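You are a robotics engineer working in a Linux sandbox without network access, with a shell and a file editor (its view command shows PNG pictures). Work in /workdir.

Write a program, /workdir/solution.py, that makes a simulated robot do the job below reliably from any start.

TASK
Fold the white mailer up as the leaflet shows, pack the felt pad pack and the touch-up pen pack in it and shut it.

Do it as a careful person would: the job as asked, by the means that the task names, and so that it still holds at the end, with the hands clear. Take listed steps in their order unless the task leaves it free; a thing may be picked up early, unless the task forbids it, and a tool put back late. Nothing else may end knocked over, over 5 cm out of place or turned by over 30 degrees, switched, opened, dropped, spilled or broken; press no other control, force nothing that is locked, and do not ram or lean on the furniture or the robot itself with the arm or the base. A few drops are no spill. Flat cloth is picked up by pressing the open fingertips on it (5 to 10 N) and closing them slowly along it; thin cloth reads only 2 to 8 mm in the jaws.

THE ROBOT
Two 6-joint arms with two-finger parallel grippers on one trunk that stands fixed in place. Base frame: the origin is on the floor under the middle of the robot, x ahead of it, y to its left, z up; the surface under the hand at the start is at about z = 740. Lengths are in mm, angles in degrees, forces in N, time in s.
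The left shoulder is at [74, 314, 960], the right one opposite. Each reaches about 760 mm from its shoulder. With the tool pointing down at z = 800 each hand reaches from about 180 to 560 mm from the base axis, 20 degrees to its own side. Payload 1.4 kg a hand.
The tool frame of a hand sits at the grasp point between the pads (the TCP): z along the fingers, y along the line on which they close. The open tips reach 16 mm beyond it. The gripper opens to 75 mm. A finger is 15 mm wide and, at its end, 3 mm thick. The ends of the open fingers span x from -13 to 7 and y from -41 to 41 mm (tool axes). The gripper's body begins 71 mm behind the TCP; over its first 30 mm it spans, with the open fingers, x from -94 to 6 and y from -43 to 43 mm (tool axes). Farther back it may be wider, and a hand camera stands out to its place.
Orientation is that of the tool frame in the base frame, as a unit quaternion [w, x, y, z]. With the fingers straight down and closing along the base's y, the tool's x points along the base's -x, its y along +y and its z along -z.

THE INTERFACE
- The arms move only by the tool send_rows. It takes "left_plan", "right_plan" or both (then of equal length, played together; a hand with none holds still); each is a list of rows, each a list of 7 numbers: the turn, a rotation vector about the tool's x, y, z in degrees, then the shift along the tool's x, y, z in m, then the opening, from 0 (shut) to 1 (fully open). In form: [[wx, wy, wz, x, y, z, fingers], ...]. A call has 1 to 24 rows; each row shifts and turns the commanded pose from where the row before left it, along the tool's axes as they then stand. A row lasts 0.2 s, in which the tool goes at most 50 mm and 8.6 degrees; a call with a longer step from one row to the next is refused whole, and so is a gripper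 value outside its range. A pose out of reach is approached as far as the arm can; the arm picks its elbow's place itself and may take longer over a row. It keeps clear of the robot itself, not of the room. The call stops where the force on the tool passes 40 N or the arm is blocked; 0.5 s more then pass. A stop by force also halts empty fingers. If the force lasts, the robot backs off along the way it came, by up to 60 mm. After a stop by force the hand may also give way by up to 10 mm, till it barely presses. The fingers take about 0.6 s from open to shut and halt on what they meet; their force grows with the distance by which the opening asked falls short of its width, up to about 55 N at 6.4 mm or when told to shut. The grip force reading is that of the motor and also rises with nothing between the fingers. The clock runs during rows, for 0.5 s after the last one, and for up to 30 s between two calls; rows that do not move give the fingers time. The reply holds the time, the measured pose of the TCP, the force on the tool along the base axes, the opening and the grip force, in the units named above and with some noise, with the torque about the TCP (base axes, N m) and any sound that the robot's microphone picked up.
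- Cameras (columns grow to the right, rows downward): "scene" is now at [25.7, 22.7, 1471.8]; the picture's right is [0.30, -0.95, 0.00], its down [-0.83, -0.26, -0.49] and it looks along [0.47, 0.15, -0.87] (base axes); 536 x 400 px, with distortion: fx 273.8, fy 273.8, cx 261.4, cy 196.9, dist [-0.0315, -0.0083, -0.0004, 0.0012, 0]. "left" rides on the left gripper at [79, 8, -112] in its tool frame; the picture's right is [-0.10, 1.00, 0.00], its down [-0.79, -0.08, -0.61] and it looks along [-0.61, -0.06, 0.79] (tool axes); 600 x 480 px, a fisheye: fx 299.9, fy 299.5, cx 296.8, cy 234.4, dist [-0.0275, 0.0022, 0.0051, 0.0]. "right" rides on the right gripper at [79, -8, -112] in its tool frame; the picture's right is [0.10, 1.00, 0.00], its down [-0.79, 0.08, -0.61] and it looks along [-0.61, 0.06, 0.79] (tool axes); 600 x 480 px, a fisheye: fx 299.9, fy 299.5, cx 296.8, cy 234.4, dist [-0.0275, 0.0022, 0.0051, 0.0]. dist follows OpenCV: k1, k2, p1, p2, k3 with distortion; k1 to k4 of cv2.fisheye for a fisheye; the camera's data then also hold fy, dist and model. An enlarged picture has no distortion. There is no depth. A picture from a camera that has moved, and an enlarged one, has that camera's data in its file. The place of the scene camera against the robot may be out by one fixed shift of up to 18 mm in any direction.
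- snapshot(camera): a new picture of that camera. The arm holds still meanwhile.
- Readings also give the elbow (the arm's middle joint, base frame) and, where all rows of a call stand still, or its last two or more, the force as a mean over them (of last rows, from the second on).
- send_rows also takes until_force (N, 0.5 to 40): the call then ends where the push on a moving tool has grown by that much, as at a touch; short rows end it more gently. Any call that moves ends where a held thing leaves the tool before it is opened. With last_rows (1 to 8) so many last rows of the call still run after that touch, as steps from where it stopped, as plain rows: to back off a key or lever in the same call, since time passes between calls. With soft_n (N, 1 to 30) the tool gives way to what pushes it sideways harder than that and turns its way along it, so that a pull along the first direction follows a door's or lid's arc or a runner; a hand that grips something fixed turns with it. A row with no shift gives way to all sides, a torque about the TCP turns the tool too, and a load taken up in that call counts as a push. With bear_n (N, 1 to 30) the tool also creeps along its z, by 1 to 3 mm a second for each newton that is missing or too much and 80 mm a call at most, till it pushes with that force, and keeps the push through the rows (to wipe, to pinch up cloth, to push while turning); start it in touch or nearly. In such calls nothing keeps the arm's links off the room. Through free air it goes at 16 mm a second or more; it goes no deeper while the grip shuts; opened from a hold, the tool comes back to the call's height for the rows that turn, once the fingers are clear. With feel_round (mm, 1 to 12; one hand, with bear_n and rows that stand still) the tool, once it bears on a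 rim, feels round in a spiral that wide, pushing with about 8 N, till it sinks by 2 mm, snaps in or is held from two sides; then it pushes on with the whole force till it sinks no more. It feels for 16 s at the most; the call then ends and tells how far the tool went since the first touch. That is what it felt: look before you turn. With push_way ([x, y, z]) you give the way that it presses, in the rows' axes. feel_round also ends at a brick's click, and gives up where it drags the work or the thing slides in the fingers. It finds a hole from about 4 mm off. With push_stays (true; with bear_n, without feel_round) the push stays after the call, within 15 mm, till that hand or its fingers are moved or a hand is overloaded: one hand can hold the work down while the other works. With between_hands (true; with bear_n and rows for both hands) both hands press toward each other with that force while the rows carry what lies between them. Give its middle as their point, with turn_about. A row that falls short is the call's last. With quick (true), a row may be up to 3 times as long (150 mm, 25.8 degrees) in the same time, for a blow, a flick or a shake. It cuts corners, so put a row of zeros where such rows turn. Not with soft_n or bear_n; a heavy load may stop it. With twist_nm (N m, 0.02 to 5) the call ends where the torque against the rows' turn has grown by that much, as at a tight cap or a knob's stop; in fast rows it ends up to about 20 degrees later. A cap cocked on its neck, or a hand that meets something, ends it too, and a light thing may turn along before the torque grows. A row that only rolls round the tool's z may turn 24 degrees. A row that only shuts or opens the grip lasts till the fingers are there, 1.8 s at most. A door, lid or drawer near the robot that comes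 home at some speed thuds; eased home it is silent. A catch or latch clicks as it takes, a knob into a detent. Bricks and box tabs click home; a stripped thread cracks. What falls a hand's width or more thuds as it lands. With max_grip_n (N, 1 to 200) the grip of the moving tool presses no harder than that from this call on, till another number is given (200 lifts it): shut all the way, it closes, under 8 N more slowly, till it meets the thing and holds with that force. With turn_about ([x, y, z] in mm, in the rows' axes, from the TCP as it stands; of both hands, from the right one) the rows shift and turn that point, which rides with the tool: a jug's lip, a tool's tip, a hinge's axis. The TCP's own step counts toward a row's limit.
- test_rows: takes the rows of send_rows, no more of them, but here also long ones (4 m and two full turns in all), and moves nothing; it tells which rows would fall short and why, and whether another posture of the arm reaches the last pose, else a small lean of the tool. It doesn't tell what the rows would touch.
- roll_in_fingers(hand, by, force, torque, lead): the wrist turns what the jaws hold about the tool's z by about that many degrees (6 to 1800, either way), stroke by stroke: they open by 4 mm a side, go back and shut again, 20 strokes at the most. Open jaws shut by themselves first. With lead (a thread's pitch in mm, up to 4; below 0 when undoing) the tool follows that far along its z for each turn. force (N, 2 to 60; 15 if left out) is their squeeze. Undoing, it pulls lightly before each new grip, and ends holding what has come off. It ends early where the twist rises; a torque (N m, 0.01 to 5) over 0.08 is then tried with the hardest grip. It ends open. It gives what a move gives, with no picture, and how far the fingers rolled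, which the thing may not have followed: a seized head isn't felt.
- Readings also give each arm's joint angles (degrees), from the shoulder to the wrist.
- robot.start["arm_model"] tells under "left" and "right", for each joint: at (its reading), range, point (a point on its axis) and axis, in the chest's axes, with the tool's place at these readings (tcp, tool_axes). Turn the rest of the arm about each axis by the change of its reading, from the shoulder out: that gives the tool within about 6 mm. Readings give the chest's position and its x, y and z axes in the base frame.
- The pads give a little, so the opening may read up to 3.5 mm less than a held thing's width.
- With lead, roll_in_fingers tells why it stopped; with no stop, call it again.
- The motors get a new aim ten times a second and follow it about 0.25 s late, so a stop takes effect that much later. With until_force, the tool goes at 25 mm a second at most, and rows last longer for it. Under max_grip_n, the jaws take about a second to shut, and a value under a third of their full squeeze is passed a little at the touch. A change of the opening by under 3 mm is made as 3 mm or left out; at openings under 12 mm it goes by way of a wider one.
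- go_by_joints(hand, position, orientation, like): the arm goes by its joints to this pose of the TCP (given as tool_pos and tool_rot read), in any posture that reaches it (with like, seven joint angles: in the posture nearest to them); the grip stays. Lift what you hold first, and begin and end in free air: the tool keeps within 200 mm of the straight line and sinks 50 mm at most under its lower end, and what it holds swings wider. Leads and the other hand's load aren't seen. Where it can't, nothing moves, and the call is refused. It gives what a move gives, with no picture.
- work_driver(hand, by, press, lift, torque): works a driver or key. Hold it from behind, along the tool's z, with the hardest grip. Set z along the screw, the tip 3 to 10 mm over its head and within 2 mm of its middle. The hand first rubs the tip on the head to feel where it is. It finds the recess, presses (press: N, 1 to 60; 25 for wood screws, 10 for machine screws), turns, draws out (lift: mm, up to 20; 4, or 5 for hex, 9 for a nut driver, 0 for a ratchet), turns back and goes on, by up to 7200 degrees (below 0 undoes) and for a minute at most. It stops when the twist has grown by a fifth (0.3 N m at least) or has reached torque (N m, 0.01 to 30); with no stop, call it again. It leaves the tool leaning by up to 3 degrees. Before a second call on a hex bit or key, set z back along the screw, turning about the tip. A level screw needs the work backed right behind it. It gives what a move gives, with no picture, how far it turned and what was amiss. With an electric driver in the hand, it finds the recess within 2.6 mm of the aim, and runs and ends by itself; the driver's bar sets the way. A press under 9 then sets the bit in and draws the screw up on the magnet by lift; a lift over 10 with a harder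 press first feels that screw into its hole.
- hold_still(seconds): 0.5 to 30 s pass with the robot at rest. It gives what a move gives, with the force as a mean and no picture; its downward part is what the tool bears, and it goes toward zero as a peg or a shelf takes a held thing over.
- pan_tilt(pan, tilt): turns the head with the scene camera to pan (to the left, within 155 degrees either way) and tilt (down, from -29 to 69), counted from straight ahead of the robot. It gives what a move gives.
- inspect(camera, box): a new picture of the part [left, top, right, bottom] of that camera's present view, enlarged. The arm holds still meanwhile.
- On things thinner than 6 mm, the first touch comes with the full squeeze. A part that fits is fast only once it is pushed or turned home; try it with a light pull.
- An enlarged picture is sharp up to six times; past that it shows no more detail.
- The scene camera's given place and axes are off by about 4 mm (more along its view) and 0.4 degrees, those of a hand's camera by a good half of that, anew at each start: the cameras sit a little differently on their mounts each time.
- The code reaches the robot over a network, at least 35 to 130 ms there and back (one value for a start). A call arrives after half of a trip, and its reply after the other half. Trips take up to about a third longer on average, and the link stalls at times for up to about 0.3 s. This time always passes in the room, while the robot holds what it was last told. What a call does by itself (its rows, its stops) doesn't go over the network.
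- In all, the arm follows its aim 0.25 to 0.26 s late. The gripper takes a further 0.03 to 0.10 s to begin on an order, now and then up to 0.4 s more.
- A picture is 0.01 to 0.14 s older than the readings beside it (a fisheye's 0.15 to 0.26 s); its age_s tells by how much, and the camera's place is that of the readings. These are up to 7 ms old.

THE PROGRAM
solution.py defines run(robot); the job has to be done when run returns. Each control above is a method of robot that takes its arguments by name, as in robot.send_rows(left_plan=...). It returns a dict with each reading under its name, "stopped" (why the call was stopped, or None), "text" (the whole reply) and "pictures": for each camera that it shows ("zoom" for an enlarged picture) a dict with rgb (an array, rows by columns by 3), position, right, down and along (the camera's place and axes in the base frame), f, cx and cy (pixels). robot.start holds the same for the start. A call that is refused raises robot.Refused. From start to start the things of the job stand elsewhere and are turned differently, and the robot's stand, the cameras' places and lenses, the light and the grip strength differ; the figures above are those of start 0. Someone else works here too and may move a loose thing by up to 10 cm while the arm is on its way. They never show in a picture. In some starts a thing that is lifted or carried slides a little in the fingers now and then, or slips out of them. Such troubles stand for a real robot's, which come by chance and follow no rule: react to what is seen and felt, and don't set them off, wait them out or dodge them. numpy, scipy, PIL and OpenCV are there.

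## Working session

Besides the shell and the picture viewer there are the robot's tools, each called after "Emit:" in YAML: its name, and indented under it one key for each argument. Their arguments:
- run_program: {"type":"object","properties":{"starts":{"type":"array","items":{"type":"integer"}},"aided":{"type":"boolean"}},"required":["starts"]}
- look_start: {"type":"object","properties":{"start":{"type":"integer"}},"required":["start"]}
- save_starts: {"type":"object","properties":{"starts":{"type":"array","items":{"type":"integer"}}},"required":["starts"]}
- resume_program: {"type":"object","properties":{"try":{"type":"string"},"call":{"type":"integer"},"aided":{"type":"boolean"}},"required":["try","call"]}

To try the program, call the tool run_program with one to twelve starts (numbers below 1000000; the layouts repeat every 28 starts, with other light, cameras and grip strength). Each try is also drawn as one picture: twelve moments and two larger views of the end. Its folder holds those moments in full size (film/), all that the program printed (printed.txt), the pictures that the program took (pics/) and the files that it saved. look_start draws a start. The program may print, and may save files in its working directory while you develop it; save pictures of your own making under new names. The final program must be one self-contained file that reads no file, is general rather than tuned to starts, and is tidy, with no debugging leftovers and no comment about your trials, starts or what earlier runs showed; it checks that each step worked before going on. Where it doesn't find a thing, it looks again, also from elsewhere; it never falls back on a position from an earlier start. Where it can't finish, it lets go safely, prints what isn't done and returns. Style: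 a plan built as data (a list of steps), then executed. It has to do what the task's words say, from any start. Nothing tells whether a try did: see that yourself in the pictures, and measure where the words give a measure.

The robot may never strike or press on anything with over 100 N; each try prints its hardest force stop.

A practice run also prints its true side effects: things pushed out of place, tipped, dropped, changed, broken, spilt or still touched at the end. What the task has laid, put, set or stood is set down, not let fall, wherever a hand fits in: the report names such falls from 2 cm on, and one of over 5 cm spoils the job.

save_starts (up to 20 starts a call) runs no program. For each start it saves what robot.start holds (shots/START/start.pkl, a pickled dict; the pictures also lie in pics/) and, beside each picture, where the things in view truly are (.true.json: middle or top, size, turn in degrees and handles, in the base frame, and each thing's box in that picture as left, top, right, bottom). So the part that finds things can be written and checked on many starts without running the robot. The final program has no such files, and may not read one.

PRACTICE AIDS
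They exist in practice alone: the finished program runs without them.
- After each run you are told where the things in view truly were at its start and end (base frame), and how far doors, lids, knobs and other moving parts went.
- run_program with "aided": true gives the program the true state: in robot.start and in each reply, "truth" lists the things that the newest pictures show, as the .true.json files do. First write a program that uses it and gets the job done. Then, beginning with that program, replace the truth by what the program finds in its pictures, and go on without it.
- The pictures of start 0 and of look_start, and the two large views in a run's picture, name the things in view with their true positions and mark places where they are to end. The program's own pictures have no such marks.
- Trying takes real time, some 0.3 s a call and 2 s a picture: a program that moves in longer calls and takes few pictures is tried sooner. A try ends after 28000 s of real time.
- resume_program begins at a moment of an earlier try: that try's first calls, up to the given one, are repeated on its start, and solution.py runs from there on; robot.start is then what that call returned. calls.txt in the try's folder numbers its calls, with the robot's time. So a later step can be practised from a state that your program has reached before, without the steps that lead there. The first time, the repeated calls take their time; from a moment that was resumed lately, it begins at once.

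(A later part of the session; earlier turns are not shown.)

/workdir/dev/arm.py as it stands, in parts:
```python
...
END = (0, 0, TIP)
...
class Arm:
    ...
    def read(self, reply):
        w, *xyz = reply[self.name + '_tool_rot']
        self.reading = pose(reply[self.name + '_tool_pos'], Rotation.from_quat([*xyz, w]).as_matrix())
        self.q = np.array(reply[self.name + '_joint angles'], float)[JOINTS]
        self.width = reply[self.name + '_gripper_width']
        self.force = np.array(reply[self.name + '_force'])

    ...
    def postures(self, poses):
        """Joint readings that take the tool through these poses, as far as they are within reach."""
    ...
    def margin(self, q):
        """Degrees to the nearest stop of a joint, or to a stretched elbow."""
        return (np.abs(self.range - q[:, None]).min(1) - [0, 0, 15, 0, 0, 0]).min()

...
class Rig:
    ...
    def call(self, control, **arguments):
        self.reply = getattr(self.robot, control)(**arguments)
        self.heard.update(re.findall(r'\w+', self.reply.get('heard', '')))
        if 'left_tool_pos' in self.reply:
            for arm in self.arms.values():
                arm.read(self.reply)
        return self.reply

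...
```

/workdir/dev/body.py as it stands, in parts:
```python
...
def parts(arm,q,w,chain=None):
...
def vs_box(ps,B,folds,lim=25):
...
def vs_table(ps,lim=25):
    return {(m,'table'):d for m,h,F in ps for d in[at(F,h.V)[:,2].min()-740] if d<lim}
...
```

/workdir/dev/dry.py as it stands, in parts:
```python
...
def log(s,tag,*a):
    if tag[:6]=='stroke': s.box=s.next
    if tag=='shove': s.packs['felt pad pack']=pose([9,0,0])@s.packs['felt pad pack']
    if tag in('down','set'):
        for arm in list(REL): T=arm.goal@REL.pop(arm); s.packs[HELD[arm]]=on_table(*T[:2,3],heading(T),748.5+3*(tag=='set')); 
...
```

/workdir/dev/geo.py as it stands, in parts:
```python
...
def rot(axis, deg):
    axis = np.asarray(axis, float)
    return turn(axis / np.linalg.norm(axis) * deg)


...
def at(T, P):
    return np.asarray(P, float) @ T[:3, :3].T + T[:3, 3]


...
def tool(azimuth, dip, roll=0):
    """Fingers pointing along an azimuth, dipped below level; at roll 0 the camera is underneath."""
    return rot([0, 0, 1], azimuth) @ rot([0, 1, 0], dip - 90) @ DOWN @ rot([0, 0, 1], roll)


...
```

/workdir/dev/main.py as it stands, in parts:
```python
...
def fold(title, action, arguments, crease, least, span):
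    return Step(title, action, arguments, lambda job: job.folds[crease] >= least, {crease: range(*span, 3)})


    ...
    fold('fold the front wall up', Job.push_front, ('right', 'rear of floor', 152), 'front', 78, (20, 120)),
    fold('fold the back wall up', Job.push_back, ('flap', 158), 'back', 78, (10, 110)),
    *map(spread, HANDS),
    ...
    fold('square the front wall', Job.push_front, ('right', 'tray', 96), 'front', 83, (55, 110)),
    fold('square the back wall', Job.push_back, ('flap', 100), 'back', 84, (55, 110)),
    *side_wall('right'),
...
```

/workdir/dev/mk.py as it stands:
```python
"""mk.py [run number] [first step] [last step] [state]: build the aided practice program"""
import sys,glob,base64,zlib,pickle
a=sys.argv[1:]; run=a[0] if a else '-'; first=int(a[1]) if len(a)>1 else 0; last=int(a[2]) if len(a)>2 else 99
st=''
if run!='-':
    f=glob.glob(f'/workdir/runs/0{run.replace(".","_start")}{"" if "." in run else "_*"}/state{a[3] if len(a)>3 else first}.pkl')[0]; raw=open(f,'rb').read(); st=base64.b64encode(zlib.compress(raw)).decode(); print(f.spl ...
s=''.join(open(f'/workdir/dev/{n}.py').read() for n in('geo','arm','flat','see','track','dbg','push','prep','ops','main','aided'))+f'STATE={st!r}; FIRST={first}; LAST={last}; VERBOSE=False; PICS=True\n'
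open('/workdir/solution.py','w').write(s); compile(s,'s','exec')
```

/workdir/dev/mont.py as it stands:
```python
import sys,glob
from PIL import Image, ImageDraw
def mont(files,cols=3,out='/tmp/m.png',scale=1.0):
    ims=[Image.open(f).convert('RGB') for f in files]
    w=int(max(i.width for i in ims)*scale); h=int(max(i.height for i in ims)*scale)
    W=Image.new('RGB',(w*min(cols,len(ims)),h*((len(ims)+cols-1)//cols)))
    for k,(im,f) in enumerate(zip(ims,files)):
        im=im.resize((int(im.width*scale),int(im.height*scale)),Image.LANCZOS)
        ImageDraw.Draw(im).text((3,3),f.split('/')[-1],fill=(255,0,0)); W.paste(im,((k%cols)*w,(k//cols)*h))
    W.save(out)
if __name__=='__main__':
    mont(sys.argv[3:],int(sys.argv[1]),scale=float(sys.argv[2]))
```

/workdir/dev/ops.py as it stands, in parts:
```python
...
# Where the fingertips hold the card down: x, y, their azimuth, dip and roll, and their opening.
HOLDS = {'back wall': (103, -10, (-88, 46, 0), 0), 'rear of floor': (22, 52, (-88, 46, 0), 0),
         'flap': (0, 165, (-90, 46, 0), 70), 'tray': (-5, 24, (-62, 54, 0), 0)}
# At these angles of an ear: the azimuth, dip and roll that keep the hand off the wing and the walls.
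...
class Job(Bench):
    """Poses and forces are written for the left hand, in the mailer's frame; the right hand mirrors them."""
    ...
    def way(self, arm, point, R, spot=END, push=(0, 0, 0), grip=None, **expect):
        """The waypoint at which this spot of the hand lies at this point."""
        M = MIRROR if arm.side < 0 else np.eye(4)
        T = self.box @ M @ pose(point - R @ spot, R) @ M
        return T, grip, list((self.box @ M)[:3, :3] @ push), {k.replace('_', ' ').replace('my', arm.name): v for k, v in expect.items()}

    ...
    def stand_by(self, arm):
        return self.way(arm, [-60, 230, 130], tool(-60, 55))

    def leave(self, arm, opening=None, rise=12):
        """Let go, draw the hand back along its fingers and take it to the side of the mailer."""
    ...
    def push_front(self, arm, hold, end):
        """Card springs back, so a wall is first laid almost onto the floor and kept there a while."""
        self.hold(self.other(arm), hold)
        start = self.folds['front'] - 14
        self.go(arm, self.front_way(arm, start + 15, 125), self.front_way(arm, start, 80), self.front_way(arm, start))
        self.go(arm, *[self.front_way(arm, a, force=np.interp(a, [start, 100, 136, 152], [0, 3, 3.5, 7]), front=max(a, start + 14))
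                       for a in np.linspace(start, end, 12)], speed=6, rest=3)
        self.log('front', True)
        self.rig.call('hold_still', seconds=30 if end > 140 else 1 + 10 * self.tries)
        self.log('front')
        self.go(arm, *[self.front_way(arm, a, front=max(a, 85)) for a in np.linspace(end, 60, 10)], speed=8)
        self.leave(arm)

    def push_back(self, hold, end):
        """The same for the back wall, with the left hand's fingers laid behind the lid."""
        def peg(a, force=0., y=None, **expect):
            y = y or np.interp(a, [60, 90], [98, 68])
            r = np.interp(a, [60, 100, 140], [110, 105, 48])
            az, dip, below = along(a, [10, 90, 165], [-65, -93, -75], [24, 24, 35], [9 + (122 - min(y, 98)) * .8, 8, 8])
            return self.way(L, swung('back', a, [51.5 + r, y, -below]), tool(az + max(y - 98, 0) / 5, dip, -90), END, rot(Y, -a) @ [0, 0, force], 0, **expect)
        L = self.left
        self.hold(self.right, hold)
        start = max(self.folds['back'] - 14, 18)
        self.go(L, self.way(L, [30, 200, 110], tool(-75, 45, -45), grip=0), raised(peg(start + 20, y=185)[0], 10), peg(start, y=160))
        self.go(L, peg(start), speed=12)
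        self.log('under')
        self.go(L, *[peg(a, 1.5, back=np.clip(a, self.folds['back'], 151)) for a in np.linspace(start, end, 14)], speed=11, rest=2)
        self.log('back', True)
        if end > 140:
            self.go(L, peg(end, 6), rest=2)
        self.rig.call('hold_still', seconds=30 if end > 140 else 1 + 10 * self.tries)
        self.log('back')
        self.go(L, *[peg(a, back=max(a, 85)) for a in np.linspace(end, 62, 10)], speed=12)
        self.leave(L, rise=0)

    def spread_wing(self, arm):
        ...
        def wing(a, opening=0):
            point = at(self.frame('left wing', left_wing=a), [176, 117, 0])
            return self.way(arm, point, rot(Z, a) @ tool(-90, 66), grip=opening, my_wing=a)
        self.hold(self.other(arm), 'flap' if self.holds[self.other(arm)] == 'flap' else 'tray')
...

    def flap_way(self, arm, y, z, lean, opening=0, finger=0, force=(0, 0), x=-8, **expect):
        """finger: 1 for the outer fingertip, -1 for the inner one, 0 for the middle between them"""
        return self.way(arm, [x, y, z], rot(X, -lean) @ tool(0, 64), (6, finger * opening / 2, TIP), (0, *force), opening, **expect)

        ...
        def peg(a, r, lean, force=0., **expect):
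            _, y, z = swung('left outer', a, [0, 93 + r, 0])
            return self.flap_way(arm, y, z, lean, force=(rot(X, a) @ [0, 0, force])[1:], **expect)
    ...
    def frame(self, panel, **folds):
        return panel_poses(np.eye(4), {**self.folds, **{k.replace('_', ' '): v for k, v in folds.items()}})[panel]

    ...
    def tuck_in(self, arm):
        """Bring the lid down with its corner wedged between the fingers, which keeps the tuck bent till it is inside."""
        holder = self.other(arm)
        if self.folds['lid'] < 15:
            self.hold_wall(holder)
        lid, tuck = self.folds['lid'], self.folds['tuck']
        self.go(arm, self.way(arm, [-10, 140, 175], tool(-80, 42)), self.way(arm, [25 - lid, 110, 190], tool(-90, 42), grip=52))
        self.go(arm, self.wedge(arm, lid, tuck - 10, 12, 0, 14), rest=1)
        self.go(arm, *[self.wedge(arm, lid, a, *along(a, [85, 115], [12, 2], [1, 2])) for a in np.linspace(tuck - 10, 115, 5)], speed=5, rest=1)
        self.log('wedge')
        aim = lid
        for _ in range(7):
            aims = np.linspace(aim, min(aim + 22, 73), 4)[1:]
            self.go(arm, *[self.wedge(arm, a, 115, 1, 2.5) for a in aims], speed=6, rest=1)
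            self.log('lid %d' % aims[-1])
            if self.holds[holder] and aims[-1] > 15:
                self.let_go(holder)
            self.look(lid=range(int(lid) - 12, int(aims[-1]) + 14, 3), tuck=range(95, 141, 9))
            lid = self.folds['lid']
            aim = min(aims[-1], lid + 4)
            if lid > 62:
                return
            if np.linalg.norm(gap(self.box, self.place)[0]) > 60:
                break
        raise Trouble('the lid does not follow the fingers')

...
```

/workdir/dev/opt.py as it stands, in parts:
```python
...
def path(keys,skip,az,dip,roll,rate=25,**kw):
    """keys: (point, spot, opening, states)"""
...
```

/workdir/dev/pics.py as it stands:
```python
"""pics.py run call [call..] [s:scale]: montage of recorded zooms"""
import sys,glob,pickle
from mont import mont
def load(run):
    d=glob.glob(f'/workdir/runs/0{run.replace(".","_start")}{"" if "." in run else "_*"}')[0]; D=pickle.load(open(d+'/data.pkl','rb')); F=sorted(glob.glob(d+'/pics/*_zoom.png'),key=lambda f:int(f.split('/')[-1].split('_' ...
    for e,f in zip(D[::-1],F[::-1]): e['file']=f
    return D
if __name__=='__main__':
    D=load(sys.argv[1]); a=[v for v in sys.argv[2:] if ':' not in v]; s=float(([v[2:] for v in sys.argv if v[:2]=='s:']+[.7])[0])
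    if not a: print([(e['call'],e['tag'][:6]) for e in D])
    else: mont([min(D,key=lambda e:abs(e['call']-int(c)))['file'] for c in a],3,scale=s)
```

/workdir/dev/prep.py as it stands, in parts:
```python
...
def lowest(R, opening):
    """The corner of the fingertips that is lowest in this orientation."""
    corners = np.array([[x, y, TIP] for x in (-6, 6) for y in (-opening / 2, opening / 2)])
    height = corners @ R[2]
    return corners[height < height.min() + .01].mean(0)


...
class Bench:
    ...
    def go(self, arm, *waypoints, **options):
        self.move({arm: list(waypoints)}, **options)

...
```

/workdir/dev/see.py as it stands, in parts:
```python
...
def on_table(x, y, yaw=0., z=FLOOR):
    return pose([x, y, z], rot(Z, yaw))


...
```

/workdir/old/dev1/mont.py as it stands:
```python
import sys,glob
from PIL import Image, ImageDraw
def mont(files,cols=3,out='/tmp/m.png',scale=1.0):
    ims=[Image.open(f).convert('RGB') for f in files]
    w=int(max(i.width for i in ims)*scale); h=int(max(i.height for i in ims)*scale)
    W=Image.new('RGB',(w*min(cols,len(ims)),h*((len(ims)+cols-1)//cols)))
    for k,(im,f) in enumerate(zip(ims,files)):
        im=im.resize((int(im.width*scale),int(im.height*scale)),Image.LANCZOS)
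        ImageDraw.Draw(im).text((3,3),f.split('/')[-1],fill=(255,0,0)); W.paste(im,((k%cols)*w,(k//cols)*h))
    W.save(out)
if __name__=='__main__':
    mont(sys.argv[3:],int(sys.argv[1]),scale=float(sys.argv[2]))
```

```bash
cd /workdir/dev; cp ops.py ../old/ops_ctx15.py; cp main.py ../old/main_ctx15.py; python - <<'E'
s=open('ops.py').read()
s=s.replace("[-65, -93, -75], [24, 24, 35]","[-65, -85, -75], [24, 24, 35]")
s=s.replace("rot(Z, a) @ tool(-90, 66), grip=opening, my_wing=a)","rot(Z, a) @ tool(-90, 54), grip=opening, my_wing=a)")
s=s.replace("""            if lid > 62:
                return
""","""            if aims[-1] > 72 and lid > 60:
                return
""")
s=s.replace("""    def flap_way(self, arm,""",'''    def square_wall(self, arm, wall):
        """Pinch an ear and press it down onto the floor, which stands its wall upright."""
        end, dip = (1, 42) if wall == 'back' else (-1, 66)

        def ear(a, opening=0, force=0., back=0.):
            F = self.frame(f'left {wall} ear', **{wall: a, f'left_{wall}_ear': self.folds[f'{arm.name} {wall} ear']})
            R = rot(Y, end * (93 - a)) @ tool(0, dip)
            return self.way(arm, at(F, [end * 78, 119, 0]) - back * R[:, 2], R, END, (0, 0, -force), opening, **{wall: a})
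        for each in self.holds:
            if self.holds[each]:
                self.leave(each)
        start = self.folds[wall]
        self.go(arm, self.way(arm, [-60, 150, 130], tool(-25, 58), grip=34), ear(start, 34, back=65))
        self.go(arm, ear(start, 34), ear(start), speed=10, rest=3, max_grip_n=25)
        self.log('pinched', True)
        self.go(arm, *[ear(a, force=5) for a in np.linspace(start, 93, 4)], ear(93, force=11 + 3 * self.tries), speed=4, rest=4)
        self.log('pressed', True)
        self.rig.call('hold_still', seconds=min(30, 3 + 10 * self.tries))
        self.go(arm, ear(90), ear(90, 30), ear(90, 30, back=65), speed=10)
        self.go(arm, self.way(arm, [-60, 150, 130], tool(-25, 58)), self.stand_by(arm), max_grip_n=200)

    def flap_way(self, arm,''',1)
open('ops.py','w').write(s)
s=open('main.py').read()
s=s.replace("""    fold('fold the back wall up', Job""","""    fold('raise the back wall', Job.push_back, ('tray', 104), 'back', 42, (10, 110)),
    fold('fold the back wall up', Job""")
s=s.replace("""Job.push_back, ('flap', 100), 'back', 84""","""Job.square_wall, ('left', 'back'), 'back', 84""")
open('main.py','w').write(s)
s=open('dry.py').read()
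open('dry.py','w').write(s)
E
python dry.py 8 17 444 85 0 e:42 b:1 | cut -c1-170| grep -v -E 'fold_ear'; 
```

```text
8 push_back ('tray', 104) row 372
   o194 rows 409-418: Rcarriage+/front:5@412 
   o196 rows 419-439: Rcarriage+/front:5@419 
   o197 rows 440-445: Rcarriage+/front:5@440 
   o199 rows 446-474: Rm5/tuck:-23@472 Rbody/lid:-11@471 Lfinger-/left wing:-9@461 Rcarriage+/front:5@446 
   o205 rows 475-484: Rm5/tuck:-23@475 Rbody/lid:-11@475 Lfinger-/left wing:-5@479 Rcarriage+/front:5@475 
   o206 rows 485-486: Rcarriage+/front:5@485 
   o206 rows 487-490: Rcarriage+/front:5@487 
   o206 rows 491-504: Rcarriage+/front:5@491 
9 push_back ('flap', 158) row 504
   o194 rows 505-510: Rcarriage+/front:5@505 
   o199 rows 574-598: Lfinger+/left wing:-5@580 Ltip+/back:-3@596 
   o202 rows 599-601: Ltip+/back:-3@599 Lfinger+/left wing:4@599 
   o205 rows 602-620: Lfinger+/left wing:-5@613 
10 spread_wing ('left',) row 640
   o216 rows 649-658: Ltip+/left wing:-3@656 
   o217 rows 659-668: Ltip+/left wing:-3@659 lJ4 margin 2
   o219 rows 669-671: Ltip+/left wing:-3@670 
   o220 rows 672-674: Ltip+/left wing:-3@672 
11 spread_wing ('right',) row 683
   o213 rows 717-726: Lm5/tuck:5@720 Lcarriage-/front:5@720 
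   o215 rows 727-734: Lm5/tuck:5@727 Lcarriage-/front:5@727 
   o216 rows 735-744: Rtip-/right wing:-3@742 Lm5/tuck:5@735 Lcarriage-/front:5@735 
   ELBOW o217 r [26. 54.  8.]
   o217 rows 745-754: Rtip-/right wing:-3@749 Lm5/tuck:5@745 Lcarriage-/front:5@745 
   ELBOW o219 r [42. 55. 19.]
   o219 rows 755-757: Rtip-/right wing:-3@755 Lm5/tuck:5@755 Lcarriage-/front:5@755 
   o220 rows 758-760: Rtip-/right wing:-3@758 Lm5/tuck:5@758 Lcarriage-/front:5@758 
   o220 rows 761-762: Lm5/tuck:5@761 Lcarriage-/front:5@761 
   o220 rows 763-769: Lm5/tuck:5@763 Lcarriage-/front:5@763 
   o231 rows 770-775: Lm5/tuck:5@770 Lcarriage-/front:5@770 
   o231 rows 806-815: Rcarriage+/front:5@809 
   o233 rows 816-819: Rcarriage+/front:5@816 
   o234 rows 820-832: Rcarriage+/front:5@820 
   o236 rows 833-856: Lm5/left wing:-6@853 Ltip+/left front ear:-3@837 Lfinger-/front:-0@853 Rcarriage+/front:5@833 
   o239 rows 857-868: Lm5/left wing:-0@857 Lfinger-/left front ear:2@857 Lfinger-/front:4@857 Rcarriage+/front:5@857 
   o241 rows 869-870: Rcarriage+/front:5@869 
   o241 rows 871-879: Rcarriage+/front:5@871 
   o241 rows 880-882: Rcarriage+/front:5@880 
   o233 rows 883-900: Rcarriage+/front:5@883 
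   o234 rows 901-913: Ltip-/left back ear:-5@912 Rcarriage+/front:5@901 
   o236 rows 914-937: Ltip-/left back ear:-6@915 Lfinger-/back:5@934 Rcarriage+/front:5@914 Lbody/left inner:6@934 
   o239 rows 938-949: Rcarriage+/front:5@938 
   o241 rows 950-951: Rcarriage+/front:5@950 
   o241 rows 952-961: Rcarriage+/front:5@952 
   o241 rows 962-976: Rcarriage+/front:5@962 
   o231 rows 977-982: Rcarriage+/front:5@977 
   o231 rows 1013-1022: Lm5/tuck:5@1016 Lcarriage-/front:5@1016 
   o233 rows 1023-1026: Lm5/tuck:5@1023 Lcarriage-/front:5@1023 
   o234 rows 1027-1039: Lm5/tuck:5@1027 Lcarriage-/front:5@1027 
   o236 rows 1040-1063: Rtip-/right front ear:-3@1044 Rfinger+/front:-0@1060 Lm5/tuck:5@1040 Lcarriage-/front:5@1040 
   o239 rows 1064-1075: Rfinger+/right front ear:2@1064 Rfinger+/front:4@1064 Lm5/tuck:5@1064 Lcarriage-/front:5@1064 
   o241 rows 1076-1077: Lm5/tuck:5@1076 Lcarriage-/front:5@1076 
   o241 rows 1078-1086: Lm5/tuck:5@1078 Lcarriage-/front:5@1078 
   o241 rows 1087-1089: Lm5/tuck:5@1087 Lcarriage-/front:5@1087 
   o233 rows 1090-1107: Lm5/tuck:5@1090 Lcarriage-/front:5@1090 
   o234 rows 1108-1120: Rtip+/right back ear:-5@1119 Lm5/tuck:5@1108 Lcarriage-/front:5@1108 
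   o236 rows 1121-1144: Rtip+/right back ear:-6@1122 Rfinger+/back:5@1141 Lm5/tuck:5@1121 Lcarriage-/front:5@1121 Rbody/right inner:6@1141 
   o239 rows 1145-1156: Lm5/tuck:5@1145 Lcarriage-/front:5@1145 
   o241 rows 1157-1158: Lm5/tuck:5@1157 Lcarriage-/front:5@1157 
   o241 rows 1159-1168: Lm5/tuck:5@1159 Lcarriage-/front:5@1159 
   o241 rows 1169-1183: Lm5/tuck:5@1169 Lcarriage-/front:5@1169 
16 push_front ('right', 'tray', 96) row 1183
   o177 rows 1184-1197: Lm5/tuck:5@1184 Lcarriage-/front:5@1184 
   o178 rows 1198-1212: Lcarriage-/front:-1@1209 Lbody/Rfinger-:2@1209 Lm5/tuck:5@1198 
   o183 rows 1213-1222: Lcarriage-/front:-1@1213 Lbody/Rfinger-:2@1213 Lm5/tuck:5@1213 
   o184 rows 1223-1224: Lm5/tuck:5@1223 Lcarriage-/front:5@1223 
   o184 rows 1225-1229: Lm5/tuck:5@1225 Lcarriage-/front:5@1225 
   o184 rows 1230-1236: Lm5/tuck:5@1230 Lcarriage-/front:5@1230 
17 square_wall ('left', 'back') row 1236
   o253 rows 1237-1242: Lm5/tuck:5@1237 Lcarriage-/front:5@1237 
   o258 rows 1282-1291: Lfinger-/left front ear:-1@1285 
   o261 rows 1292-1303: Lfinger+/left front ear:-1@1292 
```

```bash
cd /workdir; grep -v forearm runs/089_*/log.txt | cut -c1-170 | head -20; grep -A8 'fold the back wall up try' runs/088_start5/log.txt | cut -c1-150 | head -24; cd dev; python pics.py 89; python pics.py 89 436 438 440 s:0.9
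```

```text
== fold the back wall up try 0 (8) call 425
  427 held: back=37 front=86 lfe=-8 rfe=-8 @447,34,741 y2 t0 | r[  -3 -167   -2]w70
  431 look [435.7  22.6] 2.2 q0.97 front=86 back=39 lfe=-7 rfe=-7
  433 under: @447,34,742 | l[159  98  24]w0
  435 q[-1. 71. 63. 15. 30. 40.] g[-0.  0. -1.  1.  1. -0.]: back=39 lw=2 @447,34,744 t1 | l[150  97  45]w0
  437 q[-1. 68. 59. 34. 27. 27.] g[-0.  0. -1.  1.  0. -0.]: back=47 lw=4 ro=3 rt=2 @447,34,753 t6 | l[124  97  79]w0
  439 q[ 1. 64. 60. 47. 25. 16.] g[-0.  1. -2.  1.  0. -0.]: back=37 @447,34,742 t0 | l[85 81 99]w0
  441 q[ 4. 56. 74. 44. 26. 12.] g[ 0.  0. -1. -0.  0.  1.]:  | l[ 42  69 104]w0
  443 q[ 4. 50. 94. 22. 31. 22.] g[-0.  0. -1. -1. -0.  1.]: front=85 | l[16 68 72]w0
  445 q[  5.  50. 102.   7.  35.  30.] g[ 0.  0. -1. -0. -0.  1.]:  | l[14 70 38]w0
  447 q[  6.  48. 110.  -3.  40.  36.] g[ 0. -0. -1.  0. -0.  1.]:  | l[ 5 71 20]w0
== fold the back wall up try 0 (8) call 279
  281 held: front=87 lfe=-12 rfe=-12 | r[  -2 -164    1]w70
  285 look [436.8  17.9] -0.0 q0.92 front=87 back=39 lfe=-10 rfe=-12 rbe=4
  287 under: @442,5,742 | l[166 101  23]w0
  290 back:  | l[10 73 19]w0
  292 back:  | l[ 4 77 11]w0
  297 look [436.9  18. ] -0.0 q0.92 front=87 back=39 lfe=-11 lbe=2 rfe=-12 rbe=4
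== fold the back wall up try 1 (8) call 297
  299 under:  | l[165 101  23]w0
  302 back:  | l[11 73 19]w0
  304 back:  | l[ 5 76 10]w0
  309 look [436.8  18.2] -0.0 q0.92 front=87 back=38 lfe=-11 rfe=-12
== fold the back wall up try 2 (8) call 309
  311 under:  | l[165 100  22]w0
  314 back: back=137 lbe=-2 rbe=-3 @438,6,742 y1 | l[19 67 33]w0
  316 back: back=142 lbe=-13 rbe=-13 | l[16 68 28]w0
  321 look [432.5  19.5] 1.4 q0.91 front=86 back=84 lfe=-11 rfe=-12
== fold the left front ear in try 0 (11) call 321
  326 held: back=84 @437,6,741 | r[ -8 -24  -1]w0
  327 look [432.6  19.6] 1.3 q0.91 front=87 back=84 lfe=-11 rfe=-12
  329 at:  | l[-74 120  14]w0
[(431, 'look'), (435, 'q[-1. '), (437, 'q[-1. '), (439, 'q[ 1. '), (441, 'q[ 4. '), (443, 'q[ 4. '), (445, 'q[  5.'), (447, 'q[  6.')]
```

View /tmp/m.png

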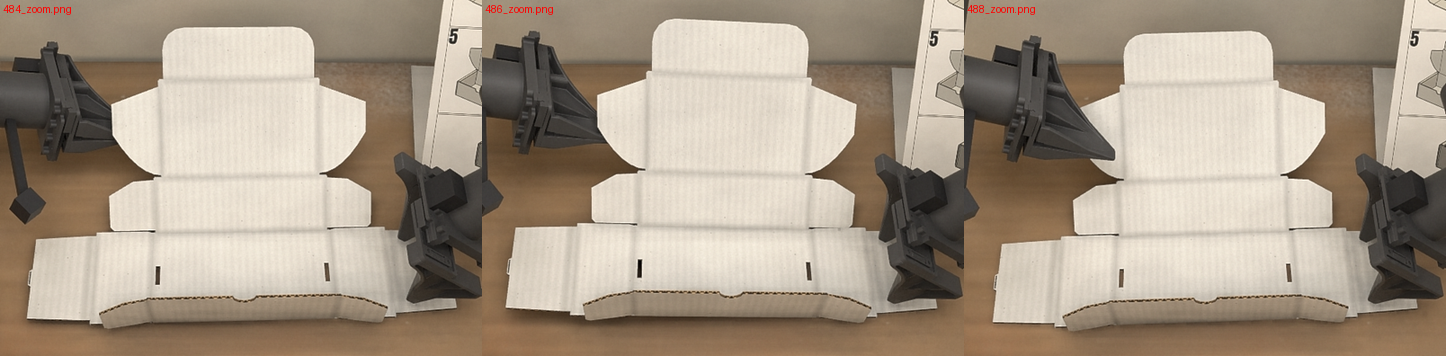

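```bash
cd /workdir/dev; cat lib.py; cat > /tmp/s.py <<'E'
import sys; sys.path.insert(0,'/workdir/dev')
from lib import *
import body,pickle
class Robot: start=pickle.load(open('/workdir/shots/6/start.pkl','rb'))
job=Job(Robot); R_=job.right; res=[]
for x,y,az,dip,roll,op in itertools.product((-25,-15,-5),(66,78),(-90,-78,-66),(26,34,42),(0,-30,30),(0,)):
    worst=(99,'')
    for cx,cy in((434,20),(444,85)):
        job.box=on_table(cx,cy,0); R=tool(az,dip,roll); T=job.way(R_,[x,y,1.5],R,lowest(R,op))[0]
        q=[*R_.postures([T])]
        if not q: worst=(-99,'reach'); break
        ps=body.parts(R_,q[0],op); worst=min(worst,(R_.margin(q[0])+3,'margin'))
        for b in((90,110) if cy==20 else (110,)):
            d=body.vs_box(ps,job.box,dict(front=86,back=b),22)
            for k,v in d.items():
                if not(k[1] in('floor','right outer') and k[0][:3] in('tip','fin')): worst=min(worst,(v,'/'.join(k)))
        for k,v in body.vs_table(ps).items():
            if k[0][:3] not in('tip','fin'): worst=min(worst,(v,'/'.join(k)))
        if worst[0]<0: break
    res.append((round(worst[0]),x,y,az,dip,roll,worst[1]))
for r in sorted(res)[::-1][:12]: print(r)
E
time python /tmp/s.py
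```

```text
import sys,os; sys.path.insert(0,'/workdir/dev')
exec(''.join(open(f'/workdir/dev/{n}.py').read() for n in('geo','arm','flat','see','track','dbg','push','prep','ops','main')))
(3, -5, 78, -78, 42, 30, 'body/right wing')
(2, -15, 78, -90, 34, 30, 'finger+/right front ear')
(1, -5, 78, -78, 34, 30, 'carriage+/right front ear')
(1, -5, 66, -78, 42, 30, 'body/right wing')
(0, -15, 78, -90, 42, 30, 'body/right wing')
(0, -15, 66, -90, 34, 30, 'carriage+/right front ear')
(-1, -5, 78, -90, 34, 30, 'body/right wing')
(-2, -5, 78, -66, 42, 30, 'carriage+/right front ear')
(-2, -5, 66, -78, 34, 30, 'body/right front ear')
(-3, -5, 66, -66, 42, 30, 'carriage+/right front ear')
(-3, -15, 78, -78, 42, 30, 'finger+/right front ear')
(-3, -15, 66, -90, 42, 30, 'body/right wing')
real	0m4.610s
user	0m4.419s
sys	0m0.138s
```

```bash
cd /workdir/dev; sed -i 's/itertools.product(.*):$/itertools.product((-20,-12,-4,4),(70,80),(-96,-88,-80,-72),(24,30,36,42,50),(0,15,30,45,60),(0,)):/; s/(90,110) if cy==20 else (110,)/(BB,)/; s/^job=Job/BB=float(sys.argv[1]);job=Job/; s/\[:12\]/[:6]/' /tmp/s.py; python /tmp/s.py 100; python /tmp/s.py 95
```

```text
(11, -4, 80, -80, 42, 15, 'body/right wing')
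(9, -12, 80, -88, 42, 15, 'carriage+/right front ear')
(9, -12, 70, -88, 42, 15, 'carriage+/right front ear')
(8, 4, 80, -72, 50, 30, 'body/right wing')
(8, 4, 80, -80, 42, 30, 'body/right wing')
(8, 4, 80, -80, 36, 30, 'carriage+/right front ear')
(13, -4, 80, -80, 50, 15, 'carriage+/front')
(12, -4, 80, -80, 42, 15, 'carriage+/right front ear')
(12, -4, 80, -88, 42, 15, 'body/right wing')
(11, -12, 80, -96, 42, 15, 'body/right wing')
(11, -20, 80, -96, 50, 0, 'carriage+/right front ear')
(11, -20, 80, -96, 42, 0, 'bracket/right wing')
```

```bash
cd /workdir/dev; python - <<'E'
s=open('ops.py').read()
s=s.replace("""HOLDS = {'back wall': (103, -10, (-88, 46, 0), 0), 'rear of floor': (22, 52, (-88, 46, 0), 0),
""","""HOLDS = {'back wall': (103, -10, (-88, 46, 0), 0), 'rear of floor': (22, 52, (-88, 46, 0), 0), 'side of floor': (-5, 76, (-81, 42, 15), 0),
""")
s=s.replace("y = y or np.interp(a, [60, 90], [98, 68])","y = y or np.interp(a, [35, 70], [98, 68])")
s=s.replace("at(F, [end * 78, 119, 0])","at(F, [end * 83, 117, 0])").replace("(1, 42) if wall","(1, 44) if wall")
s=s.replace("self.rig.call('hold_still', seconds=30 if end > 140 else 1 + 10 * self.tries)\n        self.log('back')","self.rig.call('hold_still', seconds=30 if end > 140 else 10)\n        self.log('back')")
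s=s.replace("self.go(L, *[peg(a, back=max(a, 85)) for a in np.linspace(end, 62, 10)], speed=12)","self.go(L, *[peg(a, back=max(a, .55 * end)) for a in np.linspace(end, .4 * end - 2, 10)], speed=12)")
open('ops.py','w').write(s)
s=open('main.py').read()
s=s.replace("('tray', 104), 'back', 42","('side of floor', 98), 'back', 44")
open('main.py','w').write(s)
E
for p in "444 85" "432 20"; do python dry.py 8 9 $p 0 e:42 b:1 | cut -c1-170;  python dry.py 17 17 $p 0 e:42 l:9| cut -c1-170; done
```

```text
8 push_back ('side of floor', 98) row 372
   o199 rows 444-469: Lfinger-/left wing:-11@452 
   o205 rows 470-488: Lfinger-/left wing:-11@481 
   ELBOW o206 l [41. 24. 22.]
9 push_back ('flap', 158) row 516
   o199 rows 588-614: Lfinger-/left wing:-11@592 Ltip+/back:-3@612 
   o202 rows 615-617: Ltip+/back:-3@615 Lfinger+/left wing:4@615 
   o205 rows 618-637: Lfinger+/left wing:-5@629 
17 square_wall ('left', 'back') row 1255
   o253 rows 1256-1261: Lm5/tuck:0@1256 Lcarriage-/front:5@1256 Lbody/lid:7@1256 
   o253 rows 1262-1270: Lm5/tuck:3@1262 Lbody/lid:7@1262 Lcarriage-/front:8@1262 
   o256 rows 1289-1300: Lfinger-/lid:4@1296 Lfinger-/tuck:4@1295 Lcarriage+/left wing:5@1296 
   o258 rows 1301-1310: Lfinger+/left front ear:4@1304 Lfinger+/lid:5@1304 Lcarriage+/left wing:5@1304 Lfinger-/tuck:6@1304 
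   o261 rows 1311-1322: Lfinger-/tuck:4@1315 Lfinger-/lid:4@1314 Lfinger+/left front ear:5@1311 Lcarriage+/left wing:5@1311 
8 push_back ('side of floor', 98) row 368
   o199 rows 440-465: Lfinger-/left wing:-11@448 
   o205 rows 466-484: Lfinger-/left wing:-11@477 
9 push_back ('flap', 158) row 512
   o199 rows 584-610: Lfinger-/left wing:-11@588 Ltip+/back:-3@608 
   o202 rows 611-613: Ltip+/back:-3@611 Lfinger+/left wing:4@611 
   o205 rows 614-633: Lfinger+/left wing:-5@625 
17 square_wall ('left', 'back') row 1251
   o253 rows 1252-1257: Lm5/tuck:4@1252 Lcarriage-/front:5@1252 Lbody/lid:7@1252 
   o253 rows 1258-1266: Lbody/lid:7@1258 Lcarriage-/front:8@1258 
   o256 rows 1285-1296: Lfinger-/lid:4@1292 Lfinger-/tuck:4@1291 Lcarriage+/left wing:5@1291 
   o258 rows 1297-1306: Lfinger+/left front ear:4@1300 Lfinger+/lid:5@1300 Lcarriage+/left wing:5@1300 Lfinger-/tuck:6@1300 
   o261 rows 1307-1318: Lfinger-/tuck:4@1311 Lfinger-/lid:4@1310 Lfinger+/left front ear:5@1307 Lcarriage+/left wing:5@1307 
```

```bash
cd /workdir/dev; sed -i 's/end \* 83, 117/end * 84, 119/; s/(1, 44) if wall/(1, 41) if wall/' ops.py; sed -n '12,$p' tt.py; cat tt.sh; sed -n '/^class Likeness/,/^class Eyes/p' track.py
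```

```text
            box,folds=e['prior']; folds={'floor':0,**folds}
        e['old']=run in('75','76','77','80'); L=likeness(e); free=[*slack_of(e,folds),*loose_of(e)]; box,folds=L.fit(box,folds,slack_of(e,folds),loose_of(e),int(opt('r',1))); settle(e,folds); Q.append(L.agreement(box,folds))
        d,w=gap(e['box'],box); err={k:folds[k]-e['folds'].get(k,0) for k in PANELS}; E.append([*d[:2],w[2]])
        lim=lambda k:TOL*(1+(e['step']>25))*{'tuck':5+10*(e['step']>25),'floor':1.5,'front':2.5,'back':2.5+3*(e['folds']['back']<50),'lid':3,'outer':4,'top':12,'inner':12}.get(k.split()[-1],5)
        bad=[f"{short(k)}={folds[k]:.0f}/{e['folds'].get(k,0):.0f}" for k in PANELS if abs(err[k])>lim(k) and k in e['seen']+['floor'] and (k in free or abs(err[k])>3*lim(k))]
        shown+=bool(bad or np.abs(d).max()>2.2*TOL or abs(w[2])>.8*TOL)
        if (bad or np.abs(d).max()>2.2*TOL or abs(w[2])>.8*TOL) and shown<=int(opt('n',12)) or calls[0]: print(run,e['call'],e['step'],np.r_[d[:2],w[2]],' '.join(bad),'m%.0f/%.0f q%.2f'%(L.misfit(box,folds),L.misfit(e['box'],e['folds']),Q[-1]))
        if calls[0]: ims.append(np.hstack([L.view.pic['rgb'][...,::-1],overlay(L,box,folds)]))
    print(run,shown,'of',len(E),'mean',np.mean(E,0),'sd',np.std(E,0),'q',np.percentile(Q,[0,50])*100,'%.1fs'%((time.time()-t)/len(E)))
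if ims: cv2.imwrite('/tmp/m.png',np.vstack([cv2.resize(i,(1072,400)) for i in ims]))
# tt.sh "runs a" "runs b" options
export OMP_NUM_THREADS=1 OPENBLAS_NUM_THREADS=1; a=$1; b=$2; shift; shift
python tt.py $a "$@" > /tmp/a.txt 2>&1 & python tt.py $b "$@" > /tmp/b.txt 2>&1; wait; cat /tmp/a.txt /tmp/b.txt | cut -c1-130
class Likeness:
    """Compares an enlarged picture with drawings of the mailer: its white faces, less the brown cut edges."""

    def __init__(self, view, scenery, known, lit=False):
        self.view, self.scenery, self.known = view, (scenery * 255).astype('u1'), known
        self.card, pic = (view.faces(lit) * 255).astype('u1'), view.pic
        self.lens = np.array([[pic['f'], 0, pic['cx']], [0, pic['f'], pic['cy']], [0, 0, 1]]) @ inv(view.camera)[:3]

    def drawing(self, box, folds):
        def pixels(P):
            return (P[..., :2] / P[..., 2:] * 16).astype('i4')

        def paint(k):
            for face in pixels(FACES[k][int(eyes[k, 2] > 0):][:2] @ lenses[k].T):
                cv2.fillPoly(image, [face], 255, shift=4)
        poses = np.array(list(panel_poses(box, folds).values()))
        image, lenses, back = self.scenery.copy(), self.lens @ poses, np.linalg.inv(poses)
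        eyes = (back @ self.view.camera[:, 3])[:, :3]
        for k in range(len(poses)):
            paint(k)
        if folds['lid'] > 15:
            cv2.fillPoly(image, [pixels(MOUTH @ lenses[0].T)], np.interp(folds['lid'], [15, 55], [255, 40]), shift=4)
            for name in ('lid', 'tuck'):
                paint(list(PANELS).index(name))
        facing = ((eyes[EDGE_PANEL] - EDGE_POINT) * EDGE_NORMAL).sum(1) > 90
        panel = EDGE_PANEL[facing]
        points = poses[panel] @ np.c_[EDGE_POINT + EDGE_NORMAL, np.ones(len(facing))][facing, :, None]
        points = (points[..., 0] @ back.transpose(0, 2, 1))[..., :3]
        share = (points[..., 2:] - np.sign(eyes[:, None, 2:]) * CARD / 2) / (points[..., 2:] - eyes[:, None, 2:] + 1e-9)
        crossing = np.clip(points + share * (eyes[:, None] - points) + [150.5, 230.5, 0], 0, 459).astype(int)
        covered = (LABELS[crossing[..., 0], crossing[..., 1]] == np.arange(len(poses))[:, None]) & (share[..., 0] > 0)
        cuts = CUTS[facing] @ lenses[panel, :, :3].transpose(0, 2, 1) + lenses[panel, None, :, 3]
        for cut in pixels(cuts[~covered.any(0)]):
            cv2.fillConvexPoly(image, cut, CUT, shift=4)
        return image

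    def difference(self, a, b, level):
        image = cv2.subtract(a, b, mask=self.known, dtype=cv2.CV_32F)
        for _ in range(level):
            image = cv2.pyrDown(image)
        return (image - HIGH * cv2.GaussianBlur(image, (0, 0), 2)).ravel() * (2 ** level / 255)

    def misfit(self, box, folds, level=1):
        """About how many pixels the drawing gets wrong."""
        return np.square(self.difference(self.card, self.drawing(box, folds), level)).sum()

    def best(self, options, level):
        """Of options (pose, folds, how far-fetched), the pose and folds that are most like the picture."""
        return min(options, key=lambda option: self.misfit(*option[:2], level) + option[2])[:2]

    def refine(self, box, folds, free, levels):
        """Gauss-Newton steps on blurred pictures; what the picture does not show stays as it is."""
        def state(x):
            x = x * scale
            return slid(box, x[:3]), {**folds, **{name: folds[name] + a for name, a in zip(free, x[3:])}}
        scale = np.array([1, 1, .3] + [PER_MM.get(name.split()[-1], 1.2) for name in free])
        x, each = np.zeros(len(scale)), np.eye(len(scale))
        for level in levels:
            J = np.array([self.difference(self.drawing(*state(x + d)), self.drawing(*state(x - d)), level) for d in each * 2 ** level / 2]) / 2 ** level
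            x += np.linalg.solve(J @ J.T + (STAY + DAMP) * each, J @ self.difference(self.card, self.drawing(*state(x)), level) - STAY * x)
        return state(x)

    def likely(self, box, folds, loose, count):
        """The few settings of the loose creases that are most like the picture, and well apart."""
        grid = np.array([*itertools.product(*loose.values())])
        options = [{**folds, **dict(zip(loose, angles))} for angles in grid]
        misfits = np.array([self.misfit(box, option, 2) for option in options])
        for _ in range(count if loose else 0):
            k = misfits.argmin()
            misfits[np.abs(grid[:, :2] - grid[k, :2]).max(1) < 16] = np.inf
            yield options[k]

    def agreement(self, box, folds):
        """How much of the drawing's contrast is found in the picture, from 0 to 1."""
        drawn, seen = (self.difference(image, self.scenery, 1) for image in (self.drawing(box, folds), self.card))
        return drawn @ seen / np.sqrt((drawn @ drawn) * (seen @ seen) + 1)

    def fit(self, box, folds, slack, loose, reach):
        """The pose and folds that the picture shows. slack: creases that may have given a little;
        loose: the angles at which others may stand; reach: how far to search."""
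        def settle(box, folds):
            for name in slack:
                if name not in loose:
                    box, folds = self.best([(box, {**folds, name: folds[name] + a}, .5 * abs(a)) for a in range(-24, 25, 3)], 2)
            return *self.refine(box, folds, free, (2, 2, 1)), 0
        free = list(dict.fromkeys([*slack, *loose]))
        found = self.best([settle(box, option) for option in (folds, *self.likely(box, folds, loose, 3))], 1)
        folds = {**folds, **{name: found[1][name] for name in loose}}
        moves = itertools.product(*[range(-36 * reach, 36 * reach + 1, 12)] * 2, range(-15 * reach, 15 * reach + 1, 5))
        moved = self.best([(slid(box, move), folds, .5 * np.linalg.norm(move) / reach) for move in moves], 3)[0]
        moved = self.refine(moved, folds, (), (3, 3, 2))[0]
        found = self.best([(*found, 0)] + [settle(moved, option) for option in (folds, *self.likely(moved, folds, loose, 2))], 1)
        return self.refine(*found, free, (1, 1))


class Eyes:
```

```bash
cd /workdir/dev; python mk.py 88.4 8 19 8
```

```text
088_start4 call 425
```

Emit:
resume_program:
  try: "088_start4"
  call: 425
  aided: true

```text
start 4: the program ran to its end; ended at 977 s after 137 calls; force stops 0; side effects: ck box is still touched; picture: runs/091_start4/film.png
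truly, at the start (base frame, mm): white mailer middle [335.0, 17.0, 741.0], turned 24.0 degrees; felt pad pack middle [380.0, -391.0, 748.0], turned 9.0 degrees; white mailer inside top [334.0, 21.0, 743.0], turned 24.0 degrees; touch-up pen pack middle [485.0, 346.0, 748.0], turned 169.0 degrees; white mailer right lid wing middle [365.0, 205.0, 741.0], turned to 0.0 degrees (shut 90.0, open 0.0); white mailer right back ear middle [406.0, 135.0, 741.0], turned to 0.0 degrees (shut 90.0, open 0.0); white mailer lid middle [271.0, 163.0, 741.0], turned to -0.0 degrees (shut 90.0, open 0.0); white mailer back wall middle [303.0, 91.0, 741.0], turned to -0.0 degrees (shut 90.0, open 0.0); white mailer tuck flap middle [241.0, 232.0, 741.0], turned to -0.0 degrees (shut 90.0, open 0.0); white mailer right outer wall middle [447.0, 66.0, 741.0], turned to -0.0 degrees (shut 90.0, open 0.0); white mailer right wall top middle [477.0, 79.0, 741.0], turned to -0.0 degrees (shut 90.0, open 0.0); white mailer left front ear middle [264.0, -100.0, 741.0], turned to -0.0 degrees (shut 90.0, open 0.0); white mailer right inner wall middle [506.0, 92.0, 741.0], turned to -0.0 degrees (shut 90.0, open 0.0); white mailer front wall middle [367.0, -56.0, 741.0], turned to 0.0 degrees (shut 90.0, open 0.0); white mailer left lid wing middle [177.0, 122.0, 741.0], turned to 0.0 degrees (shut 90.0, open 0.0); white mailer left outer wall middle [223.0, -32.0, 741.0], turned to -0.0 degrees (shut 90.0, open 0.0)
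truly, at the end (base frame, mm): white mailer middle [449.0, 31.0, 741.0], turned -88.0 degrees; felt pad pack middle [380.0, -391.0, 748.0], turned 9.0 degrees; white mailer inside top [453.0, 31.0, 743.0], turned -88.0 degrees; touch-up pen pack middle [418.0, 443.0, 748.0], turned 170.0 degrees; white mailer front wall middle [395.0, 30.0, 770.0], turned to 85.8 degrees (shut 90.0, open 0.0); white mailer left front ear middle [415.0, 118.0, 771.0], turned to 96.5 degrees (shut 90.0, open 0.0); white mailer right inner wall middle [454.0, -153.0, 757.0], turned to 1.7 degrees (shut 90.0, open 0.0); white mailer left back ear middle [476.0, 122.0, 770.0], turned to 89.6 degrees (shut 90.0, open 0.0); white mailer back wall middle [501.0, 33.0, 771.0], turned to 87.7 degrees (shut 90.0, open 0.0); white mailer right wall top middle [453.0, -123.0, 747.0], turned to 10.8 degrees (shut 90.0, open 0.0); white mailer left outer wall middle [445.0, 154.0, 742.0], turned to 0.3 degrees (shut 90.0, open 0.0); white mailer right outer wall middle [452.0, -91.0, 744.0], turned to 4.9 degrees (shut 90.0, open 0.0); white mailer lid middle [503.0, 33.0, 849.0], turned to 1.0 degrees (shut 90.0, open 0.0); white mailer right front ear middle [420.0, -57.0, 771.0], turned to 96.3 degrees (shut 90.0, open 0.0); white mailer left wall top middle [444.0, 186.0, 742.0], turned to -0.0 degrees (shut 90.0, open 0.0); white mailer right lid wing middle [506.0, -70.0, 850.0], turned to 0.2 degrees (shut 90.0, open 0.0)
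truly, parts that move: white mailer right lid wing turns from 90 (shut) to 0 (open) degrees: 0 at the start, 0 to 0.2 on the way, 0.2 at the end; white mailer right back ear turns from 90 (shut) to 0 (open) degrees: 0 at the start, -29.4 to 172 on the way, 95.9 at the end; white mailer lid turns from 90 (shut) to 0 (open) degrees: -0 at the start, -0 to 4 on the way, 1 at the end; white mailer back wall turns from 90 (shut) to 0 (open) degrees: -0 at the start, -0 to 148.6 on the way, 87.7 at the end; white mailer tuck flap turns from 90 (shut) to 0 (open) degrees: -0 at the start, -0 to -0 on the way, 0 at the end; white mailer right outer wall turns from 90 (shut) to 0 (open) degrees: -0 at the start, -0 to 20 on the way, 4.9 at the end; white mailer right wall top turns from 90 (shut) to 0 (open) degrees: -0 at the start, -0.4 to 28.9 on the way, 10.8 at the end; white mailer left front ear turns from 90 (shut) to 0 (open) degrees: -0 at the start, -8.3 to 172 on the way, 96.5 at the end
again 18
end call 562 looks off: 0 back=88 front=86 rfe=96 lbe=90 ro=5 rbe=96 lw=12 rt=11 ri=2 lfe=96
```

```bash
cd /workdir/dev; cat ds.py; grep -n 'PER_MM =\|^STAY\|^HIGH' track.py
```

```text
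from lib import *
import glob,util
from pics import load as _load
def view_of(f,lev,wood=None):
    pic=util.load(f); return View(pic,lev@camera_pose(pic),wood)
def dataset(run,looks=True):
    D=_load(run); d=os.path.dirname(D[0]['file']); num=lambda f:int(f.split('/')[-1].split('_')[0])
    S=[f for f in glob.glob(d+'/*_scene.png') if num(f)<num(D[0]['file'])]
    if D[0]['step']!=6 or not S: S=[f for f in glob.glob('/workdir/runs/'+({'10':'067_start10'}.get(d.split('start')[1][:-5]) or '081_start'+d.split('start')[1][:-5])+'/pics/*_scene.png') if '10/' in f or num(f)<num(_load('81.'+d.split('start')[1][:-5])[0]['file'])]
    whole=view_of(max(S,key=num),D[0]['levelling'],D[0]['wood'])
    for e in D: e['whole']=whole; e['old']=run in('75','76','77','80')
    return [e for e in D if e['tag']=='look' or not looks]
def scenery_of(whole):
    B=spot_blank(whole); m=np.zeros(whole.r.shape,'u1')
    for p in PANELS.values(): cv2.fillPoly(m,[whole.pixels(at(B,np.c_[p[3],np.zeros(len(p[3]))])).round().astype('i4')],1)
    return whole.faces()*(1-cv2.dilate(m,np.ones((7,7))))
_S={}
def likeness(e):
    v=view_of(e['file'],e['levelling'],e['wood']); w=e['whole']
    if id(w) not in _S: _S[id(w)]=scenery_of(w)
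    uv=w.pixels(on_level(v.pic,v.camera,np.indices(v.r.shape)[::-1].reshape(2,-1).T,TABLE)).reshape(*v.r.shape,2).astype('f4')
    return Likeness(v,cv2.remap(_S[id(w)],uv,None,cv2.INTER_LINEAR),uncovered(v,[a[0] for a in e['arms'].values()]),'lid' in loose_of(e))
def loose_of(e):
    if 'loose' in e: return e['loose']
    k=e['step']
    if e['old']: k={21:21,22:21,23:21,24:23,25:24,26:25,27:26,28:26}.get(k,k)
    if k==26 and e['folds']['tuck']>95: return dict(lid=range(int(e['prior'][1]['lid'])-12,int(e['prior'][1]['lid'])+40,3),tuck=range(95,141,9))
    return PLAN[k].loose
def short(k): return ''.join(w[0] for w in k.split()) if ' ' in k else k
def overlay(L,b,f):
    im=L.drawing(b,f); return (np.dstack([L.card,L.card,im])*(.45+.55*L.known[...,None])).astype('u1')

EARS=[f'{s} {w} ear' for s in HANDS for w in('front','back')]; WINGS=['left wing','right wing']
def slack_of(e,f):
    if 'slack' in e: return e['slack']
    j=Job.__new__(Job); j.folds=f; j.locked={s for s in HANDS if f[s+' outer']>82}; j.holds={0:'lid' if e['step']==23+e['old'] else 0}; return j.slack()
def settle(e,f):
    for s in HANDS:
        if f[s+' outer']>82 and e['step'] in(18,20): f.update({s+' outer':90,s+' top':81,s+' inner':98,s+' front ear':90,s+' back ear':90,'front':89,'back':89.5 if e['step']==20 else f['back']})
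23:PER_MM = {'floor': .5, 'back': .4, 'lid': .5, 'outer': .6}
24:STAY, DAMP, CUT, HIGH = .1, .1, 90, .85
```

```bash
cd /workdir; grep -v forearm runs/091_*/log.txt | cut -c1-150 | awk '/^==/{p=($0 ~ /back wall|lift|wing/)} p' | head -70
```

```text
== raise the back wall try 0 (8) call 425
  427 held: back=37 front=86 lfe=-8 rfe=-8 @447,34,741 y2 t0 | r[ -8 -78  -3]w0
  431 look [435.7  22.6] 2.3 q0.97 front=86 back=40 lfe=-7 rfe=-7
  433 under: front=85 | l[161  99  24]w0
  436 back: back=100 lw=12 lid=4 @449,33,741 y1 | l[43 70 98]w0
  437 back:  | l[43 70 98]w0
  442 look [437.5  21.5] 1.3 q0.96 front=86 back=56 lfe=-7 lbe=-3 rfe=-8 rbe=-5
== fold the back wall up try 0 (9) call 442
  447 held: back=54 @449,33,742 | r[  -4 -166   -1]w70
  448 look [437.3  21.4] 1.2 q0.95 front=86 back=55 lfe=-7 lbe=-3 rfe=-8 rbe=-4
  450 under:  | l[145  94  54]w0
  453 back: back=140 lbe=-7 rbe=-7 @449,33,741 | l[15 66 36]w0
  455 back: back=149 lbe=-29 rbe=-29 | l[ 9 66 29]w0
  460 look [437.3  21.6] 1.3 q0.92 front=86 back=90 lfe=-7 lbe=-15 rfe=-8 rbe=-14
== square the back wall try 0 (17) call 521
  527 pinched: front=86 lbe=90 @450,31,742 | l[33 88 38]w2
  529 pressed: back=90 lfe=97 @449,31,742 y2 t1 | l[17 87 27]w2
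  533 look [436.8  20. ] 1.6 q0.94 front=86 back=88 lw=10
== lift the right flap try 0 (18) call 533
  535 held: back=88 lfe=96 @448,31,741 t0 | l[-13  26  -5]w0
  536 look [436.7  19.5] 1.7 q0.91 front=86 back=88 lw=10
  540 touch tips [ -30.6 -134.6    6.2] [ -30.2 -209.    -2.8] F[-1. -7.  2.]:  | r[ -25 -172    4]w75
  546 edge tips [ -29.7 -133.7   18.1] [ -29.5 -208.2    9.2] F[ 1. -6.  0.]: ri=3 ro=2 rt=3 | r[ -24 -171   16]w75
  547 lift tips [-34.3 -88.4  63.4] [ -33.3 -162.6   52.6] F[-0. -1. -0.]: rt=7 | r[ -28 -126   60]w75
  549 look [436.9  19.4] 1.5 q0.92 front=86 back=88 lw=10 rt=3 ri=4
== lift the right flap try 1 (18) call 549
  553 touch tips [ -31.8 -135.4   17.6] [ -31.  -207.9   -1.7] F[ 2. -6.  0.]:  | r[ -26 -172   10]w75
  559 edge tips [ -30.4 -133.1   30.7] [ -30.1 -205.4   10.6] F[ 2. -5. -0.]: ri=5 rt=14 | r[ -25 -170   23]w75
  560 lift tips [-34.4 -99.   69. ] [ -34.2 -171.9   51.3] F[ 1. -2.  1.]: ri=14 ro=20 rt=29 @449,31,741 | r[ -29 -136   62]w75
  562 look [437.1  19.5] 1.5 q0.92 front=86 back=88 lw=10 rt=7 ri=5 ro=6
```

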